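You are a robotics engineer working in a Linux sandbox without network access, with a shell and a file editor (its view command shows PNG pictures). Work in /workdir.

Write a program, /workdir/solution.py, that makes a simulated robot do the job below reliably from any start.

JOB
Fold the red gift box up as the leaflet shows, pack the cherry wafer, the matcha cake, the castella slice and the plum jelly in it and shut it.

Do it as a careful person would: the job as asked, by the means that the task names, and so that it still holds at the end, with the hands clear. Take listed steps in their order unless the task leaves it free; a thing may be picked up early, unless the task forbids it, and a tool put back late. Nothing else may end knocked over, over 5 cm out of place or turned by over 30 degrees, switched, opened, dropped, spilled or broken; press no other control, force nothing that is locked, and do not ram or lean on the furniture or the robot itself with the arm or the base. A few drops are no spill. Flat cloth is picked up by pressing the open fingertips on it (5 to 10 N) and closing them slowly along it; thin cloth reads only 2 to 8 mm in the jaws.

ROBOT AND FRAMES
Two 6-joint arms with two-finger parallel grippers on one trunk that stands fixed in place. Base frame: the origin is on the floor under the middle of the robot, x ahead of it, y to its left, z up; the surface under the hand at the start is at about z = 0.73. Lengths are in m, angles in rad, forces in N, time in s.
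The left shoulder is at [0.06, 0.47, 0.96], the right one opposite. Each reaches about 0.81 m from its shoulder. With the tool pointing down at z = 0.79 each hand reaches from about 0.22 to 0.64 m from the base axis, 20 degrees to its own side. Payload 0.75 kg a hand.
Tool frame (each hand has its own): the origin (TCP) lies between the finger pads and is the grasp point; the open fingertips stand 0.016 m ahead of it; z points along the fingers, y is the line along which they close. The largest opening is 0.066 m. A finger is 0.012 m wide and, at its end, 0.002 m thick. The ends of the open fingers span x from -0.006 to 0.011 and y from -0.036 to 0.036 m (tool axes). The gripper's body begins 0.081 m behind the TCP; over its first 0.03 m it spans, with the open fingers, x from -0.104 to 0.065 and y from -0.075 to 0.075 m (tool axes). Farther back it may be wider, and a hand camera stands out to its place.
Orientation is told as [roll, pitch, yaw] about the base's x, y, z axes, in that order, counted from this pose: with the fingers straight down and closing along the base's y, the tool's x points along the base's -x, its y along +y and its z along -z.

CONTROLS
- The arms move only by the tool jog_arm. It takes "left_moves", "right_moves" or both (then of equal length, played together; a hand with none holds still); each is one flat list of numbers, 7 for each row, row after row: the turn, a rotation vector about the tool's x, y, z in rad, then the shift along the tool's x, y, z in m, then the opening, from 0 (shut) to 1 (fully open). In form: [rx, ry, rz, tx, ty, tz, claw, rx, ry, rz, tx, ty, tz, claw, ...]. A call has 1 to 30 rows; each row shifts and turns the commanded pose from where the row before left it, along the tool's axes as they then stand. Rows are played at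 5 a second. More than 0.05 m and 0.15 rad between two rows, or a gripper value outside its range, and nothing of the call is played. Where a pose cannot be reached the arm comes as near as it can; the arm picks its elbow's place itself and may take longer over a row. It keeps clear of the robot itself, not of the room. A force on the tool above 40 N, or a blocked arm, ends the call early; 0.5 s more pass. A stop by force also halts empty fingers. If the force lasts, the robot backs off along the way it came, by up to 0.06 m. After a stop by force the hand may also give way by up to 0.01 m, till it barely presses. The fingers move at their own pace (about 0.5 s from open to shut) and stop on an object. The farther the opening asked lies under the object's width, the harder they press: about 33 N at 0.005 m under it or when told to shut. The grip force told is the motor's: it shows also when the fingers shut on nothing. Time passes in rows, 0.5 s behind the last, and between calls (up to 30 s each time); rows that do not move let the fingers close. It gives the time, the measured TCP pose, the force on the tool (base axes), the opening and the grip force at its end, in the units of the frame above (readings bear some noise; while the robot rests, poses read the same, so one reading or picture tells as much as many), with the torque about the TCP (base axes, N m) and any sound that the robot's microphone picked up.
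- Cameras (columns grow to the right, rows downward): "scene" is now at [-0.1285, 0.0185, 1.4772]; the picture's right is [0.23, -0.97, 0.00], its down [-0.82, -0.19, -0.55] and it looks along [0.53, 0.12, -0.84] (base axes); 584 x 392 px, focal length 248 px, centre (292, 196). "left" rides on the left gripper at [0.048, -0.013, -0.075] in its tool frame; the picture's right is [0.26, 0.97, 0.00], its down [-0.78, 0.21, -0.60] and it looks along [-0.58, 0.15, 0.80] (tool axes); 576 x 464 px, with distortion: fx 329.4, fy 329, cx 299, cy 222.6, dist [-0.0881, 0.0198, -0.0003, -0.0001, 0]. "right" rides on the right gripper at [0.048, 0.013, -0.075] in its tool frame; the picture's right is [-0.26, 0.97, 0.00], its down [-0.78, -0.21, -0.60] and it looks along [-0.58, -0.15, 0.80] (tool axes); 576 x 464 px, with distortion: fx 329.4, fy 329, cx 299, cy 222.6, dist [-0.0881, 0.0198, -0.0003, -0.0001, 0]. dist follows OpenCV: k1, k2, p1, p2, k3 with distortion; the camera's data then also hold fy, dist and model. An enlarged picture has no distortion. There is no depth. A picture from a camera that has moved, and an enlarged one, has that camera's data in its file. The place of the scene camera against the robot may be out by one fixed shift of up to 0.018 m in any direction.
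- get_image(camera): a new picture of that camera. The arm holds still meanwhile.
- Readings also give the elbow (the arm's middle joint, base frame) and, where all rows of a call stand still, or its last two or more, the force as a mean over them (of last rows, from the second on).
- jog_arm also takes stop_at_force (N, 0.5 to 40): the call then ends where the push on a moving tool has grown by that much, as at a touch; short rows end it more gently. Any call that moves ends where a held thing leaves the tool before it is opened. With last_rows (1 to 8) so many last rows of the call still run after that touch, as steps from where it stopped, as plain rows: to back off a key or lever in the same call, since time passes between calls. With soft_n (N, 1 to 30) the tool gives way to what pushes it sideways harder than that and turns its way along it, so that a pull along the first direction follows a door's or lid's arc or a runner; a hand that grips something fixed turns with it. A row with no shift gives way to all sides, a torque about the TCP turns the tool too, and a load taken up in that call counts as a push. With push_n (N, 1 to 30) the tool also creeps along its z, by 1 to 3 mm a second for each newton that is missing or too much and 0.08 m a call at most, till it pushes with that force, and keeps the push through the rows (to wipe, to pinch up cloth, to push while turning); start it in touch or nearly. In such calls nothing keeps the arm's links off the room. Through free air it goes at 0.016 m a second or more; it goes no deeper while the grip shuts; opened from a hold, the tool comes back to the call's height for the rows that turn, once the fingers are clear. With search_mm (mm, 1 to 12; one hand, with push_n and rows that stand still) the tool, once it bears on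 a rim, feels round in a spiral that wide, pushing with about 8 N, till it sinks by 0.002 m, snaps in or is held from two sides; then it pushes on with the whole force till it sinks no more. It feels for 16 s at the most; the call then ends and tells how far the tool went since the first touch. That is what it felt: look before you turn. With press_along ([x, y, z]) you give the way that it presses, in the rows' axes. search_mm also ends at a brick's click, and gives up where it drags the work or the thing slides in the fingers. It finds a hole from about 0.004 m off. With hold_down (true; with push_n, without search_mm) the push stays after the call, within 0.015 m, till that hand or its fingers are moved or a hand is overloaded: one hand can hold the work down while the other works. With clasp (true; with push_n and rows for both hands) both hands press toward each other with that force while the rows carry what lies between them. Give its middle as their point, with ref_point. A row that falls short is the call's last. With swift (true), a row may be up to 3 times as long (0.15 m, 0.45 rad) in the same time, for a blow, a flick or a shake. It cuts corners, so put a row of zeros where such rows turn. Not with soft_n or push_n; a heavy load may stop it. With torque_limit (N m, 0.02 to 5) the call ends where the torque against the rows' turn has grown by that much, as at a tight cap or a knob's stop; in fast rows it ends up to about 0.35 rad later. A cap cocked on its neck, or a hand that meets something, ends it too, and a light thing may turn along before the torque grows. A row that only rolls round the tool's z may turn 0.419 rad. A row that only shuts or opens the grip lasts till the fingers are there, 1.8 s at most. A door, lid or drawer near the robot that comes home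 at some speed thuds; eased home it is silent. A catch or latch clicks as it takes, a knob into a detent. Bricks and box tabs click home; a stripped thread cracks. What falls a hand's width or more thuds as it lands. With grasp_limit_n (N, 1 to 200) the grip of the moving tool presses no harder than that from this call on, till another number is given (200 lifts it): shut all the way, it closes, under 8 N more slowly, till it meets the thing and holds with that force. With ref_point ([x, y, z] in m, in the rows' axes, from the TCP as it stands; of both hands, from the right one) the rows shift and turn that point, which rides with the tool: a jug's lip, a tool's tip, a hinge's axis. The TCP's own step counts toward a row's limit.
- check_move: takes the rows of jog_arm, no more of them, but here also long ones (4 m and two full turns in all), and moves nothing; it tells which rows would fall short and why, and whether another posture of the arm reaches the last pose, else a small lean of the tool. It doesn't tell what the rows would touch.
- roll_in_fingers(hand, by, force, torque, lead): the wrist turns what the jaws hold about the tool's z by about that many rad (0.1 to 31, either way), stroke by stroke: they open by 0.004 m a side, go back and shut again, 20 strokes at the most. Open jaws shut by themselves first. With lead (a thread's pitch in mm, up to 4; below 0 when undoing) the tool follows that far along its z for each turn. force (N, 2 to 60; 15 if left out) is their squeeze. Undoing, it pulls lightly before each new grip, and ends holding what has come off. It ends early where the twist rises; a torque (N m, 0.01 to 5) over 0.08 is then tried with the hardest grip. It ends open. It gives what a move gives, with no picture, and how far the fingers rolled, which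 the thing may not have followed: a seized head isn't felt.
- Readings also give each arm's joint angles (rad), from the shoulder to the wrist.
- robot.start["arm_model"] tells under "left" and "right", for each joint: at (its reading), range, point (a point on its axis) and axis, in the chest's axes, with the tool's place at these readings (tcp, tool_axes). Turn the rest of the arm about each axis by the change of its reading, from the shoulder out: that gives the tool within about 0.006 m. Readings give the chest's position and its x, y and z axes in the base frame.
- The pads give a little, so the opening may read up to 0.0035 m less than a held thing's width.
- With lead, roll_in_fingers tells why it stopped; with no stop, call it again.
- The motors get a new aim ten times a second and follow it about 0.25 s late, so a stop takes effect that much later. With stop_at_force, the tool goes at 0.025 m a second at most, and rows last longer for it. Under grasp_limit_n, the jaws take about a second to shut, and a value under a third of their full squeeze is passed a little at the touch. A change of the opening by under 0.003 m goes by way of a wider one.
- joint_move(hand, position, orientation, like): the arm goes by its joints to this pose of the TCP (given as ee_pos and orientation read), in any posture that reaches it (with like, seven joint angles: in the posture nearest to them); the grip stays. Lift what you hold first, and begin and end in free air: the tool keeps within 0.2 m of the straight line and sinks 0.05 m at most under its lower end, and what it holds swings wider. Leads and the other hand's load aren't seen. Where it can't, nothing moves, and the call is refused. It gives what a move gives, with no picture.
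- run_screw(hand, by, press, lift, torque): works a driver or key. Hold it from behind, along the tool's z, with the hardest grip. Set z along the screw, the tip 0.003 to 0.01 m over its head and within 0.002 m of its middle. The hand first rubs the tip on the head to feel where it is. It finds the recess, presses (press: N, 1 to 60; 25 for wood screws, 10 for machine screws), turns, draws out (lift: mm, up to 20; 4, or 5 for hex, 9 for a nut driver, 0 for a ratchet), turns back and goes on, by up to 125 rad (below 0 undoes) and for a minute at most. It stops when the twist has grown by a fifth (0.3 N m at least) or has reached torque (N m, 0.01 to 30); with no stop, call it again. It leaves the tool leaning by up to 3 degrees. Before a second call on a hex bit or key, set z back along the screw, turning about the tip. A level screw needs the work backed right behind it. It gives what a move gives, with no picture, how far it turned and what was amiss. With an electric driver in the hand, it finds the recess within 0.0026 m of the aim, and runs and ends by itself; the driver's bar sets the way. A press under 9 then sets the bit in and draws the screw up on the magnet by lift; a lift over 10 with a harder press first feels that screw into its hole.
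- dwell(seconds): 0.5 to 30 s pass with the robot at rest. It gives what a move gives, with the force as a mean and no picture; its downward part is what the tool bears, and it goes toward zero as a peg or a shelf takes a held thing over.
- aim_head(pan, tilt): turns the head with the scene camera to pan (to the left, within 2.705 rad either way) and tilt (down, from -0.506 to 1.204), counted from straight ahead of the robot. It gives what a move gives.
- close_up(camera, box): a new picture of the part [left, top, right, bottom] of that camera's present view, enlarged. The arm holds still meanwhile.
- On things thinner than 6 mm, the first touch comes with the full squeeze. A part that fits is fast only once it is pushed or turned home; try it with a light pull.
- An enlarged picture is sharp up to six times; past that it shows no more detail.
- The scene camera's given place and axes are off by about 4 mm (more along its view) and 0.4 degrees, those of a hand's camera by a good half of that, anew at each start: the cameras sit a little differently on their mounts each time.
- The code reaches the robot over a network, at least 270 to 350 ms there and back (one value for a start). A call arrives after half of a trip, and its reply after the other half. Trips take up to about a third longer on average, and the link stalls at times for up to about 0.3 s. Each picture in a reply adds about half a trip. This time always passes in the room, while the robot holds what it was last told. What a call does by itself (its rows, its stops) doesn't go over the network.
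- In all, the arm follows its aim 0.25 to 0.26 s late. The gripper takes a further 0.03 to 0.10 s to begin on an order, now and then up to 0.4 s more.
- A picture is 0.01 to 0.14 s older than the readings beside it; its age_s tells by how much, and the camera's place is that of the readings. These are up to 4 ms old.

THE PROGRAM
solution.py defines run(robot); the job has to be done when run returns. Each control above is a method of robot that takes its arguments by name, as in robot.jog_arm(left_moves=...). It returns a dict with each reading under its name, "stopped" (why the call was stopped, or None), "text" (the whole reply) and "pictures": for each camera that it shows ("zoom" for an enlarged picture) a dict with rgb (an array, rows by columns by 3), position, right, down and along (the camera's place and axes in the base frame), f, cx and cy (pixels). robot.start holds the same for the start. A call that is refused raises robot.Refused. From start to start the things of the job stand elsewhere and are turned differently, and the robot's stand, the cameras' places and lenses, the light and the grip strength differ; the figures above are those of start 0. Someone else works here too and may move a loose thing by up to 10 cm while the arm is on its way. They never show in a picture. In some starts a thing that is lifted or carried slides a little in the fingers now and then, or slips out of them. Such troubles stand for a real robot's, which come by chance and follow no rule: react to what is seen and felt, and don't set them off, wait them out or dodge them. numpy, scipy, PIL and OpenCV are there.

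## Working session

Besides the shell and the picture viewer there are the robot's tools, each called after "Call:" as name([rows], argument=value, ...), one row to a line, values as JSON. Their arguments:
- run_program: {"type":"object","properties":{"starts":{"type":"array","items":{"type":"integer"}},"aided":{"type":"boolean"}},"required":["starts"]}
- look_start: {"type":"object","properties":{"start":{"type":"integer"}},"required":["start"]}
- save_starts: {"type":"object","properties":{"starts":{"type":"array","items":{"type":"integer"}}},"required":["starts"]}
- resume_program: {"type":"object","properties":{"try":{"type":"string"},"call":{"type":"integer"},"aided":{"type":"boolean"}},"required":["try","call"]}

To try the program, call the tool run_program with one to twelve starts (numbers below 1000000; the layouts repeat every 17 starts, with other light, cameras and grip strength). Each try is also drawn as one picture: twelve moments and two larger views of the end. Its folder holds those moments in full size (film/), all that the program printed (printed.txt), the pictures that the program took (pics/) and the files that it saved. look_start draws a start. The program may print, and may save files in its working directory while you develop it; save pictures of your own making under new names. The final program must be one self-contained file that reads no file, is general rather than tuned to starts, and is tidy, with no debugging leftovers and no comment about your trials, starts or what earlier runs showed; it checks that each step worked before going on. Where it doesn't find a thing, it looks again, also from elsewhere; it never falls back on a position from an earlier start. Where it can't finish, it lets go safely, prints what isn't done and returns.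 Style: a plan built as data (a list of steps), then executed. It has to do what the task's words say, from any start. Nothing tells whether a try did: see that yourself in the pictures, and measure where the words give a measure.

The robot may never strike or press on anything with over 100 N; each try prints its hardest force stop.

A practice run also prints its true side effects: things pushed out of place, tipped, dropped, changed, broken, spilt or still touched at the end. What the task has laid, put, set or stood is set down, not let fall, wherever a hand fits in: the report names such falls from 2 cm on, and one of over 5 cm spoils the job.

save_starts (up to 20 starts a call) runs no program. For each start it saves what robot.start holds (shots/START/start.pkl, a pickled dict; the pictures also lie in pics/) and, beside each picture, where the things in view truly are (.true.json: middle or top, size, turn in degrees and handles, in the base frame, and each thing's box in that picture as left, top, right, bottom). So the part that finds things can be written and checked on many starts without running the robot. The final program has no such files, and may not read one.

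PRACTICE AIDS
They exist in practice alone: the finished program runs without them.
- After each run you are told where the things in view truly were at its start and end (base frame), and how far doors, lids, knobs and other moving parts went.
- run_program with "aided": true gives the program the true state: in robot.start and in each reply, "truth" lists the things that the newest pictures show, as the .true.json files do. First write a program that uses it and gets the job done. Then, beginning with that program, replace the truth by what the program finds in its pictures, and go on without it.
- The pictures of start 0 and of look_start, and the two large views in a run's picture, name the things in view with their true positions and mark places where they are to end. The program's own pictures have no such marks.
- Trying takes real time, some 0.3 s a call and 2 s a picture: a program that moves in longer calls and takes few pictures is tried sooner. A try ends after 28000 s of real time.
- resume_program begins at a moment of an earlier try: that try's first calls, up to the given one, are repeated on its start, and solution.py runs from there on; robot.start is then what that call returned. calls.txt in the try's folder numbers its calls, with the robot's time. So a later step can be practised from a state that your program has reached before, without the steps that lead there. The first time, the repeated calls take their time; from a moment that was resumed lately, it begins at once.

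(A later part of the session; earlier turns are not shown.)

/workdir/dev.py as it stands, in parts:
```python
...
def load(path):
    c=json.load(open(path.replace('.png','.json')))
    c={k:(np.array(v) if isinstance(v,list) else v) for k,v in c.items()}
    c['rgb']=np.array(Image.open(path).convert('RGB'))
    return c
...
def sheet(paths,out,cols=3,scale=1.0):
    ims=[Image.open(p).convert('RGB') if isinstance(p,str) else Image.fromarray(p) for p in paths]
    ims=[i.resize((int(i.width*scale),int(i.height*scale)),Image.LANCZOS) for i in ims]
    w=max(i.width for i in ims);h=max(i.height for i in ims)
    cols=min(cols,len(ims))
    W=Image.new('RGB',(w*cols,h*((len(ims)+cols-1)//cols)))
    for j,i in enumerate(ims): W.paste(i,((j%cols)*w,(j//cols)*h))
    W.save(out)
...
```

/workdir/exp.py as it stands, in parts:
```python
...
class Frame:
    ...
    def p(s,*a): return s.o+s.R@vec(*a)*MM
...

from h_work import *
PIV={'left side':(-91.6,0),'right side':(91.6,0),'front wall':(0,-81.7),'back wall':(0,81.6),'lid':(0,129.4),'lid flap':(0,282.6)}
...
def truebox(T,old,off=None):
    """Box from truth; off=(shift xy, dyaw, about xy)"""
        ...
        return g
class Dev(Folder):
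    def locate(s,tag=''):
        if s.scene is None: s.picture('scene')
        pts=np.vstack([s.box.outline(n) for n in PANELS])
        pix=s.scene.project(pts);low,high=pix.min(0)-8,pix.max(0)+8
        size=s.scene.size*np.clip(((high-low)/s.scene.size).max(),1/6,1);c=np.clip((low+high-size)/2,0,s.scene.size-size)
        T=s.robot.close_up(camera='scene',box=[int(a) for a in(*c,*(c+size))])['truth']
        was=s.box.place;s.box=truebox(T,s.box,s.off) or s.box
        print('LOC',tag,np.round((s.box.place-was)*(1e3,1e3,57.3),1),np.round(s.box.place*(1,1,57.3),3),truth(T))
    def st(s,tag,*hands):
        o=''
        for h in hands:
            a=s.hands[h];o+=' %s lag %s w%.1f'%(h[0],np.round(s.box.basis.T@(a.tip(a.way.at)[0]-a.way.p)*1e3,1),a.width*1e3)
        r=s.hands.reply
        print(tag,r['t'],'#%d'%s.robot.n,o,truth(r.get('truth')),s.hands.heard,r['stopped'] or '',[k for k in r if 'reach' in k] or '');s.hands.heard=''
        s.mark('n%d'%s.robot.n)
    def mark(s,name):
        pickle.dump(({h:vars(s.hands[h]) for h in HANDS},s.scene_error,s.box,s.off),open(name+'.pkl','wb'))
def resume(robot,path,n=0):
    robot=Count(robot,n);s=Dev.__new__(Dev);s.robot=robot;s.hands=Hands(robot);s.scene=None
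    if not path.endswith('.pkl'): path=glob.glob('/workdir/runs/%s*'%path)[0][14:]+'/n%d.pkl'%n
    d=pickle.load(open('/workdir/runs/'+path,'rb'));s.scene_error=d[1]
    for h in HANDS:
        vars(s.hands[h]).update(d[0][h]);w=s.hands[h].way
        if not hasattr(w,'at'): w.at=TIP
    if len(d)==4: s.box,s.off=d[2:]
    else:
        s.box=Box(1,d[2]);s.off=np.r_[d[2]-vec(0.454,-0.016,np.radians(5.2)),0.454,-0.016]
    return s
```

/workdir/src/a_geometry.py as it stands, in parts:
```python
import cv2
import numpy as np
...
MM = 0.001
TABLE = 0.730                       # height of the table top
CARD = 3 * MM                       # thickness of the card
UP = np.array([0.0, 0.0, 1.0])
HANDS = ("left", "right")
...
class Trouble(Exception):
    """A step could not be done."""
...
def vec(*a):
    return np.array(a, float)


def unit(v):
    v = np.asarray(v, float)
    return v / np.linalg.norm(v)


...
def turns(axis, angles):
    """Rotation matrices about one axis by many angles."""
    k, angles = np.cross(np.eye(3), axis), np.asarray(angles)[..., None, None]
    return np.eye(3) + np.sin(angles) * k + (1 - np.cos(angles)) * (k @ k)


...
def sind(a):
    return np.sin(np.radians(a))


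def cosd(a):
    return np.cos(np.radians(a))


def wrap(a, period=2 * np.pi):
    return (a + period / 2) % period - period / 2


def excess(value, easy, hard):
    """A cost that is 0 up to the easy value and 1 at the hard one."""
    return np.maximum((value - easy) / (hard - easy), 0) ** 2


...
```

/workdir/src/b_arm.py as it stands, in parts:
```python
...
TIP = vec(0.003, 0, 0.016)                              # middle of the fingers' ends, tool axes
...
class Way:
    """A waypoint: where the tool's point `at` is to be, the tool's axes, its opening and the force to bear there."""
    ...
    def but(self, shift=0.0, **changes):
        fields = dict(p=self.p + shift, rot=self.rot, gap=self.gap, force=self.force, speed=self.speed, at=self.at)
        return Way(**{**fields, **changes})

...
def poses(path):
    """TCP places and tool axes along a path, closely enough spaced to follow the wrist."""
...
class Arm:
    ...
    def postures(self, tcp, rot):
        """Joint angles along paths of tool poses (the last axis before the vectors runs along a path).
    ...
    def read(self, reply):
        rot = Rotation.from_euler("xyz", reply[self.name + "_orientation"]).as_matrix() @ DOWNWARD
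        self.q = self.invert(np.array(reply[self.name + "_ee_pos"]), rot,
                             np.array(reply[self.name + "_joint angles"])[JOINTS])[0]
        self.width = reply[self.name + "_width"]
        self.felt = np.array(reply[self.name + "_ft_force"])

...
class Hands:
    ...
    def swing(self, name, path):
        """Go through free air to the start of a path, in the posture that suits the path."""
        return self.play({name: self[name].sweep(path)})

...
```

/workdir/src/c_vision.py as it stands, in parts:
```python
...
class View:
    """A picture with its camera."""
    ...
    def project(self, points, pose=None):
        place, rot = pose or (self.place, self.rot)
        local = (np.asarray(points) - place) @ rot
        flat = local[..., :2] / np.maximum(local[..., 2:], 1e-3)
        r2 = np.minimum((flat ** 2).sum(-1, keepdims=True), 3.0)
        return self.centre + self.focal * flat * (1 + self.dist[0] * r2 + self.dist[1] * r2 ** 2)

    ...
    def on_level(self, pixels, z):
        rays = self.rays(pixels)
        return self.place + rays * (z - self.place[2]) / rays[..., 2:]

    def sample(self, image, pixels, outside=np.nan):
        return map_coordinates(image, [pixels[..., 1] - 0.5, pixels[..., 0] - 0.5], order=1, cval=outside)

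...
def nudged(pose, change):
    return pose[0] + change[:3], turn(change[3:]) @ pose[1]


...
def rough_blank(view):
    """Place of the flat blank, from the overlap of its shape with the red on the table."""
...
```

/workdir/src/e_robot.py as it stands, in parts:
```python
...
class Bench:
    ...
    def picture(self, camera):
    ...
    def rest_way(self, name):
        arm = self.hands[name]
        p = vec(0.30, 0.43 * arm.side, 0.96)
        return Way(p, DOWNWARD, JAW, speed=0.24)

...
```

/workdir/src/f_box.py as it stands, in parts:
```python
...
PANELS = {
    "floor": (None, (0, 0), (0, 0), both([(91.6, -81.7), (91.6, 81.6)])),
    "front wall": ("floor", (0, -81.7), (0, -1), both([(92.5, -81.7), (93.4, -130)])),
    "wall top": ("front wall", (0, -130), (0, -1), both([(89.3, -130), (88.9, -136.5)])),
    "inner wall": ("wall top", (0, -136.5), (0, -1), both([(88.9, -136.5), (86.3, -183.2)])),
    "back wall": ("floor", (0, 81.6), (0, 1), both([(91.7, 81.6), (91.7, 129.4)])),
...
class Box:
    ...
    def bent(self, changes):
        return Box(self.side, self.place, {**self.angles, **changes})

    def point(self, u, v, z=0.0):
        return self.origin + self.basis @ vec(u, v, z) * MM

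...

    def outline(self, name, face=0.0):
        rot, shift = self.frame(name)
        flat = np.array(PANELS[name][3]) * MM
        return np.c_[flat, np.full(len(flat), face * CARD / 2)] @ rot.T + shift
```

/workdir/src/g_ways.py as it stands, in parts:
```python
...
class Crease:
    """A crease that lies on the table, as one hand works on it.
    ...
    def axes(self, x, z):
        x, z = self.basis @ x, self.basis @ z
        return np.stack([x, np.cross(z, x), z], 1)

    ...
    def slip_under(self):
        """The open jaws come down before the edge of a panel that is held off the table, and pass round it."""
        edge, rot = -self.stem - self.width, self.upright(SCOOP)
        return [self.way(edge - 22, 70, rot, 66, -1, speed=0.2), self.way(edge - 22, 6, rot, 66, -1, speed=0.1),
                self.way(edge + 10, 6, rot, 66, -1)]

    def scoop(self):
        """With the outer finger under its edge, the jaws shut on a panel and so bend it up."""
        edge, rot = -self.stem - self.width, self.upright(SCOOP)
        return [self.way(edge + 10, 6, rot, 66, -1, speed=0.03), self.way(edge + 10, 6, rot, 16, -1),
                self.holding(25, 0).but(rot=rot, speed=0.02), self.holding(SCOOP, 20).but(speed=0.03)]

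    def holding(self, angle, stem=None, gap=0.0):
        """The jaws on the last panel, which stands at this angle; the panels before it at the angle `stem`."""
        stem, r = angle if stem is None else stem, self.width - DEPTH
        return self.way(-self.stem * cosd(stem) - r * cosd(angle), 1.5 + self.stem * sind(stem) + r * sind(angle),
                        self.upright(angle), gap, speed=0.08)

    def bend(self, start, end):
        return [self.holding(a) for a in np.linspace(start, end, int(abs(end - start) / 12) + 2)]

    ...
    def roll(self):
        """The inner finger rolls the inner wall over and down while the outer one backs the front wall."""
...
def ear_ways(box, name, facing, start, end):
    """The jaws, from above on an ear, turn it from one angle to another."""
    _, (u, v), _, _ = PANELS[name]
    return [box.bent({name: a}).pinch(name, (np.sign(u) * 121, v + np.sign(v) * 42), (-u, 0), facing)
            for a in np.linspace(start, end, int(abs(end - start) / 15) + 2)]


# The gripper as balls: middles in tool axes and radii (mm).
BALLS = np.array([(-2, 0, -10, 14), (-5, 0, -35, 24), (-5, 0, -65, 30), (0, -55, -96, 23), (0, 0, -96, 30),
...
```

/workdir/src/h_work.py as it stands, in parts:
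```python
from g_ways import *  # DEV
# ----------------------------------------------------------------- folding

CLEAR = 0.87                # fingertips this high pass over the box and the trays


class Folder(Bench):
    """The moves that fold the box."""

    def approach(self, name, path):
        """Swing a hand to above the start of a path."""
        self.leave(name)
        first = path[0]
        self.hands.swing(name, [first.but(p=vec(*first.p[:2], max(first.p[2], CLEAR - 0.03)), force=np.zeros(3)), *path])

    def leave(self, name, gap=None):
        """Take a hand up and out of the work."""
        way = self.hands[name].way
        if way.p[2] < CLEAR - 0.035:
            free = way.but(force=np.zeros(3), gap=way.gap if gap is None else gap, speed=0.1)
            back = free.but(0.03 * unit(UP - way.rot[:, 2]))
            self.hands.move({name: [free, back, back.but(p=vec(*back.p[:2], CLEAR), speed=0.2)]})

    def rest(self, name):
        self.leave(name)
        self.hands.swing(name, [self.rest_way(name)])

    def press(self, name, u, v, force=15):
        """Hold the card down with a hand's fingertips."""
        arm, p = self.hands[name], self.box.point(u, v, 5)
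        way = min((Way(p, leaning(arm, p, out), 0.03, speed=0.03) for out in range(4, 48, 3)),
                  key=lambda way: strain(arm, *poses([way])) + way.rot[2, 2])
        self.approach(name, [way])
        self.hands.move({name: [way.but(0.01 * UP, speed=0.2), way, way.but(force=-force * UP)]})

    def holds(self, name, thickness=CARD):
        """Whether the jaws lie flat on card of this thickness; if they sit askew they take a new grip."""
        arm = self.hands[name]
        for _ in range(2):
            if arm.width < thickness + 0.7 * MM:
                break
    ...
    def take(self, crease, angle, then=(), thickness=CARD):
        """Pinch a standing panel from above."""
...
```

View /workdir/pics/s.png

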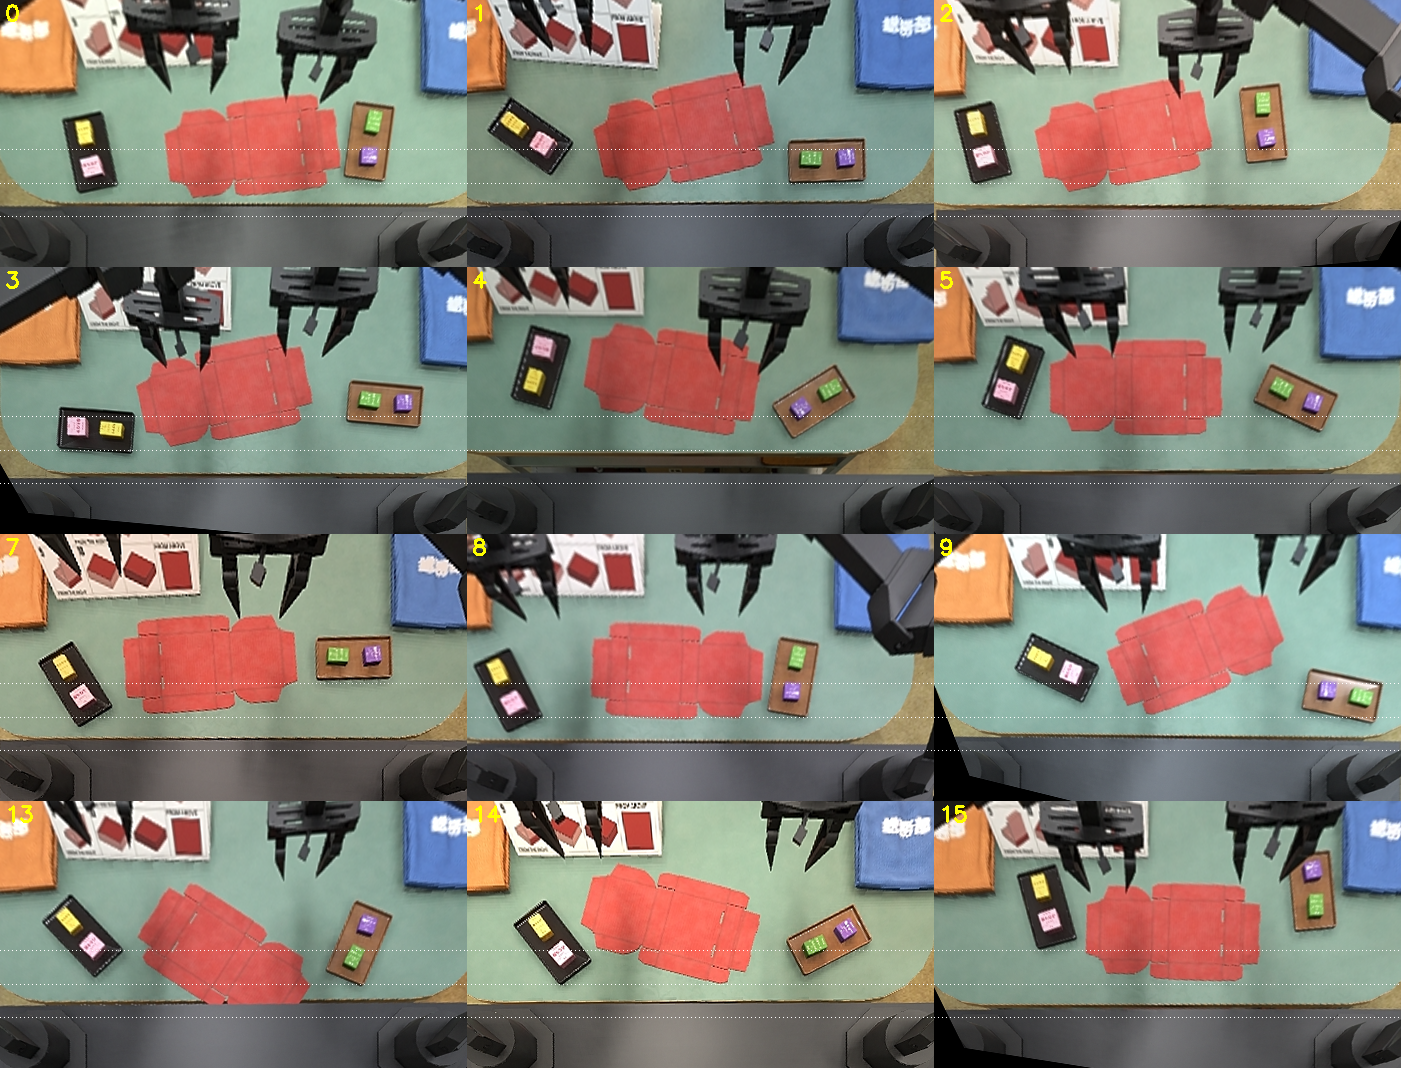

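```bash
cd /workdir && python3 - <<'E'
def sub(path,a,b,n=1):
    s=open(path).read();assert a in s,(path,a);open(path,'w').write(s.replace(a,b) if n==0 else s.replace(a,b,n))
s=open('src/c_vision.py').read()
s+='''

# --------------------------------------------------------------- the table

class Room:
    """What is free on the table, from a scene picture and the outlines of the card that lies there."""

    CELL = 5 * MM
    CORNER = vec(0.1, -0.75)
    LOW = 0.03                      # height of the trays with the sweets on them

    def __init__(self, view, outlines):
        xs, ys = (low + self.CELL * np.arange(n) for low, n in zip(self.CORNER, (160, 300)))
        x, y = np.meshgrid(xs, ys, indexing="ij")
        pixels = view.project(np.stack([x, y, np.full(x.shape, TABLE)], -1))
        rgb = np.stack([view.sample(view.smooth[..., k], pixels, 0.0) for k in range(3)], -1)
        card = np.zeros(x.shape, np.uint8)
        for outline in outlines:
            seen = view.on_level(view.project(outline), TABLE)[:, :2]
            cv2.fillPoly(card, [np.round((seen - self.CORNER) / self.CELL).astype(np.int32)[:, ::-1]], 1)
        card = cv2.dilate(card, np.ones((5, 5))) > 0
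        around = (cv2.dilate(card.astype(np.uint8), np.ones((15, 15))) > 0) & ~card
        light = rgb.sum(-1)
        hue = rgb / (light[..., None] + 1)
        bare = np.abs(hue - np.median(hue[around], 0)).max(-1) < 0.035
        bare &= (light > 0.5 * np.median(light[around])) & (light < 1.35 * np.median(light[around]))
        self.front = xs[np.argmax((bare | card)[:, np.abs(ys) < 0.3].mean(1) > 0.6)]
        things = cv2.morphologyEx((~bare & ~card & (x > self.front + 0.01)).astype(np.uint8), cv2.MORPH_OPEN,
                                  np.ones((3, 3)))
        self.to_any, self.to_tall = (self.CELL * cv2.distanceTransform(1 - mask, cv2.DIST_L2, 5)
                                     for mask in (things, things * (x > 0.62)))

    def gap(self, points, radius=0.0):
        """How far balls at these points stay from the things on the table."""
        cells = np.clip((points[..., :2] - self.CORNER) / self.CELL + 0.5, 0, np.subtract(self.to_any.shape, 1))
        at = tuple(np.moveaxis(cells.astype(int), -1, 0))
        over = np.maximum(points[..., 2] - TABLE - self.LOW, 0)
        return np.minimum(np.hypot(self.to_any[at], over), self.to_tall[at]) - radius
'''
open('src/c_vision.py','w').write(s)
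s=open('src/g_ways.py').read()
i=s.index('# The gripper as balls')
tail=s[i:];s=s[:i]+'''def pressing(box, u, v, lean, heading):
    """Fingertips on the card, leaning towards a heading (degrees from the box's u axis)."""
    towards = box.basis @ vec(cosd(heading), sind(heading), 0)
    return [Way(box.point(u, v, 5), axes(towards * sind(lean) - UP * cosd(lean), np.cross(UP, towards)), 0.03,
                speed=0.03)]
'''
open('src/g_ways.py','w').write(s)
open('src/h_plan.py','w').write('''from g_ways import *  # DEV
# --------------------------------------------------- choosing how and where

# The gripper as balls: middles in tool axes and radii (mm).
BALLS = np.array([(-2, 0, -10, 14), (-5, 0, -35, 24), (-5, 0, -65, 30), (0, -55, -96, 23), (0, 0, -96, 30),
                  (0, 55, -96, 23), (55, 0, -72, 24), (-76, 0, -115, 33), (0, 0, -140, 40), (0, 0, -200, 35)]) * MM
SLAB = (0.178, 0.845)       # the robot's own top plate ends at this x and lies under this z
# Places that the box may be slid to: x, y and yaw.
PLACES = np.array(list(product(np.arange(0.34, 0.49, 0.02), np.arange(-0.16, 0.11, 0.02),
                               np.radians(np.arange(-35, 21, 5)))))


def balls(tcp, rot):
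    """Middles of the balls that make up the gripper."""
    return tcp[..., None, :] + BALLS[:, :3] @ np.swapaxes(rot, -1, -2)


def crowding(first, second):
    """How near two grippers come along their paths (over 1 is doubtful)."""
    a, b = balls(*poses(first))[:, None, :, None], balls(*poses(second))[None, :, None]
    return excess((np.linalg.norm(a - b, axis=-1) - BALLS[:, 3] - BALLS[:, 3:]).min(), 0.025, 0.005)


class Move:
    """A hand's part in a step: build(box, *option) gives its path for each of some options."""

    def __init__(self, hand, build, *choices):
        self.hand, self.build, self.options = hand, build, list(product(*choices))
        self.option = self.options[0]

    def path(self, box):
        return self.build(box, *self.option)


class Planner(Bench):
    """Picks, for the moves of a step, their options and the box's place so that the arms work at ease."""

    def strain(self, name, tcp, rot):
        """How ill paths of tool poses suit an arm, the robot's own body and the table (over 1 is doubtful)."""
        middles = balls(tcp, rot)
        slab = (np.maximum(middles[..., 0] - SLAB[0], middles[..., 2] - SLAB[1]) - BALLS[:, 3]).min((-1, -2))
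        table = (middles[..., 2] - TABLE - BALLS[:, 3])[..., 3:].min((-1, -2))
        things = self.room.gap(middles, BALLS[:, 3]).min((-1, -2))
        return (self.hands[name].postures(tcp, rot)[1].min(0) + excess(slab, 0.015, 0.002)
                + excess(table, 0.015, 0.004) + excess(things, 0.012, 0.002))

    def shifted(self, places):
        """Rotations and shifts that take the box from where it lies to each of some places."""
        side = self.box.side
        spins = turns(UP, side * (places[:, 2] - self.box.place[2]))
        return spins, places * (1, side, 0) + TABLE * UP - spins @ self.box.origin

    def cramp(self, places):
        """How ill the box fits on the table at each of some places (over 1 is doubtful)."""
        spins, shifts = self.shifted(places)
        points = self.box.rim() @ np.swapaxes(spins, 1, 2) + shifts[:, None]
        lid = spins @ self.box.point(0, 200) + shifts
        return (excess(self.room.gap(points).min(1), 0.02, 0.008) + excess(points[..., 0].min(1), 0.2, 0.19)
                + excess(np.minimum(places[:, 0], lid[:, 0] + 0.02) - self.room.front, 0.08, 0.06))

    def weigh(self, moves, places):
        """The cost of some moves with the box at each place, and the best options there."""
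        spins, shifts = self.shifted(places)
        paths = [[move.build(self.box, *option) for option in move.options] for move in moves]
        costs = [np.array([self.strain(move.hand, tcp @ np.swapaxes(spins, 1, 2) + shifts[:, None],
                                       spins[:, None] @ rot) for tcp, rot in map(poses, own)])
                 for move, own in zip(moves, paths)]
        picks = np.array(list(product(*(range(len(own)) for own in paths))))
        total = sum(cost[pick] for cost, pick in zip(costs, picks.T))
        if len(moves) == 2:
            total += np.array([crowding(paths[0][a], paths[1][b]) for a, b in picks])[:, None]
        return total.min(0), picks[total.argmin(0)]

    def choose(self, *moves):
        """Give the moves their best options for the box where it lies; gives their cost."""
        cost, picks = self.weigh(moves, self.box.place[None])
        for move, pick in zip(moves, picks[0]):
            move.option = move.options[pick]
        return cost[0]

    def best_place(self, *moves):
        """A place for the box that suits the moves better than the present one, if there is any."""
        here = self.choose(*moves)
        if here < 0.4:
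            return None
        fit = self.cramp(PLACES)
        places, fit = PLACES[fit < 1.5], fit[fit < 1.5]
        if not len(places):
            return None
        away = places - self.box.place
        cost = fit + self.weigh(moves, places)[0] + np.linalg.norm(away * (2, 2, 0.4), axis=1)
        cost += np.maximum(self.cramp(places - away / 2) - self.cramp(self.box.place[None]) - 1, 0)
        print('  place', round(here, 1), '->', round(cost.min(), 1), np.round(places[cost.argmin()] * (1, 1, 57.3), 3))  # DEV
        return places[cost.argmin()] if cost.min() < here - 0.4 else None
''')
sub('src/a_geometry.py','import cv2','from itertools import product\n\nimport cv2')
sub('src/f_box.py','''    def outline(self''','''    def rim(self):
        """Points along the edges of all panels."""
        outlines = [self.outline(name) for name in PANELS]
        return np.concatenate([o + s * (np.roll(o, 1, 0) - o) for o in outlines for s in (0, 1 / 3, 2 / 3)])

    def outline(self''')
import os;os.rename('src/h_work.py','src/i_work.py')
open('src/i_work.py','w').write('''from h_plan import *  # DEV
# ---------------------------------------------------------------- handling

CLEAR = 0.86                # fingertips this high pass over the box and the trays
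LEANS = (-30, -15, 0, 15, 30)
BOTH = (1, -1)


class Handler(Planner):
    """Holding, pinching and sliding the box."""

    def approach(self, name, path):
        """Swing a hand to above the start of a path."""
        self.leave(name)
        first = path[0]
        self.hands.swing(name, [first.but(p=vec(*first.p[:2], max(first.p[2], CLEAR - 0.03)), force=np.zeros(3)),
                                *path])

    def leave(self, name):
        """Take a hand up and out of the work."""
        way = self.hands[name].way
        if way.p[2] < CLEAR - 0.035:
            free = way.but(force=np.zeros(3), speed=0.1)
            back = free.but(0.03 * unit(UP - way.rot[:, 2]))
            self.hands.move({name: [free, back, back.but(p=vec(*back.p[:2], CLEAR - 0.03), speed=0.2)]})

    def rest(self, *names):
        for name in names:
            if np.linalg.norm(self.hands[name].way.p - self.rest_way(name).p) > 0.02:
                self.leave(name)
                self.hands.swing(name, [self.rest_way(name)])

    def holder(self, name, us, vs):
        """The move that holds the card down at one of some points."""
        headings = (-60, -30, 0) if name == self.box.lid_hand else (0, 30, 60)
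        return Move(name, pressing, us, vs, (8, 22, 36), headings)

    def press(self, move, force):
        way = move.path(self.box)[0]
        self.approach(move.hand, [way])
        self.hands.move({move.hand: [way.but(0.01 * UP, speed=0.2), way, way.but(force=-force * UP)]})

    def holds(self, name, thickness=CARD):
        """Whether the jaws lie flat on card of this thickness; if they sit askew they take a new grip."""
        arm = self.hands[name]
        for _ in range(2):
            if arm.width < thickness + 0.7 * MM:
                break
            shut = arm.way.but(p=arm.way.p + arm.way.rot @ (TIP - arm.way.at), at=TIP)
            self.hands.move({name: [shut.but(gap=thickness + 0.014)] * 3 + [shut] * 2})
        return thickness - 2 * MM < arm.width < thickness + 0.7 * MM

    def seize(self, move, thickness=CARD):
        """Pinch the panel at the start of a move's path."""
        path = move.path(self.box)
        grip = path[0]
        wide = grip.but(gap=0.04)
        before = wide.but(-0.035 * grip.rot[:, 2], speed=0.2)
        self.approach(move.hand, [before, *path])
        self.hands.move({move.hand: [before, wide, grip, grip]})
        if not self.holds(move.hand, thickness):
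            raise Trouble("the %s hand did not get hold of the card" % move.hand)

    def let_go(self, name):
        way = self.hands[name].way
        self.hands.move({name: [way.but(gap=0.035)] * 2})
        self.leave(name)

    def slide(self, place):
        """Slide the box to a place by one of its standing sides."""
        def build(box, wall, spot, along, lean, hand):
            return [Crease(box.at(box.place + s * (place - box.place)), wall, hand, spot, along, lean)
                    .holding(box.angles[wall]) for s in np.linspace(0, 1, 6)]

        walls = [wall for wall in ("near side", "far side") if self.box.angles[wall] > 50]
        moves = [Move(name, build, walls, (-40, 0, 40), BOTH, LEANS, [name]) for name in HANDS]
        move = min(moves, key=self.choose)
        print('  slide', move.option, round(self.choose(move), 1))  # DEV
        self.seize(move)
        path = move.path(self.box)
        self.hands.move({move.hand: path + path[-1:]})
        self.box = self.box.at(place)
        self.let_go(move.hand)
        self.rest(move.hand)

    def stage(self, *moves):
        """Bring the box to where these moves are easy, and give them their options."""
        place = self.best_place(*moves)
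        if place is not None:
            self.rest(*HANDS)
            self.slide(place)
            self.locate()
        cost = self.choose(*moves)
        print('  staged', round(cost, 1), [m.option for m in moves])  # DEV
''')
sub('exp.py','from h_work import *','from i_work import *')
sub('exp.py','class Dev(Folder)','class Dev(Handler)')
sub('exp.py',"s.scene_error,s.box,s.off),","s.scene_error,s.box,s.off,s.room),")
sub('exp.py',"if len(d)==4: s.box,s.off=d[2:]","""if len(d)>=4:
        s.box,s.off=d[2:4]
        if len(d)>4: s.room=d[4]
        else: s.room=pickle.load(open('/workdir/room6.pkl','rb'))""")
E
cat > /tmp/t1.py <<'E'
import sys,time;sys.path.insert(0,'/workdir')
from exp import *
import dev
v=View(dev.load(sorted(glob.glob('/workdir/runs/031_start6/pics/*scene.png'))[-1]))
d=pickle.load(open('/workdir/runs/031_start6/cal.pkl','rb'));v.place,v.rot=nudged(v.told,d[1])
room=Room(v,[d[2].outline(n) for n in PANELS]);pickle.dump(room,open('/workdir/room6.pkl','wb'));print(room.front)
ims=[v.rgb,np.dstack([np.clip(room.to_any[::-1,::-1]*5000,0,255).astype(np.uint8).repeat(2,0).repeat(2,1)]*3)]
for k in (4,13):
    v=View(dev.load('/workdir/shots/%d/pics/000_scene.png'%k));T=json.load(open('/workdir/shots/%d/pics/000_scene.true.json'%k))['things'] if 0 else dev.json.load(open('/workdir/shots/%d/pics/000_scene.true.json'%k))['things']
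    b=truebox(T,None);r=Room(v,[b.outline(n) for n in PANELS]);print(r.front)
    ims.append(np.dstack([np.clip(r.to_any[::-1,::-1]*5000,0,255).astype(np.uint8).repeat(2,0).repeat(2,1)]*3))
dev.sheet(ims,'/workdir/pics/s.png',2)
E
python3 /tmp/t1.py
```

```text
0.1
0.1
0.1
```

View /workdir/pics/s.png

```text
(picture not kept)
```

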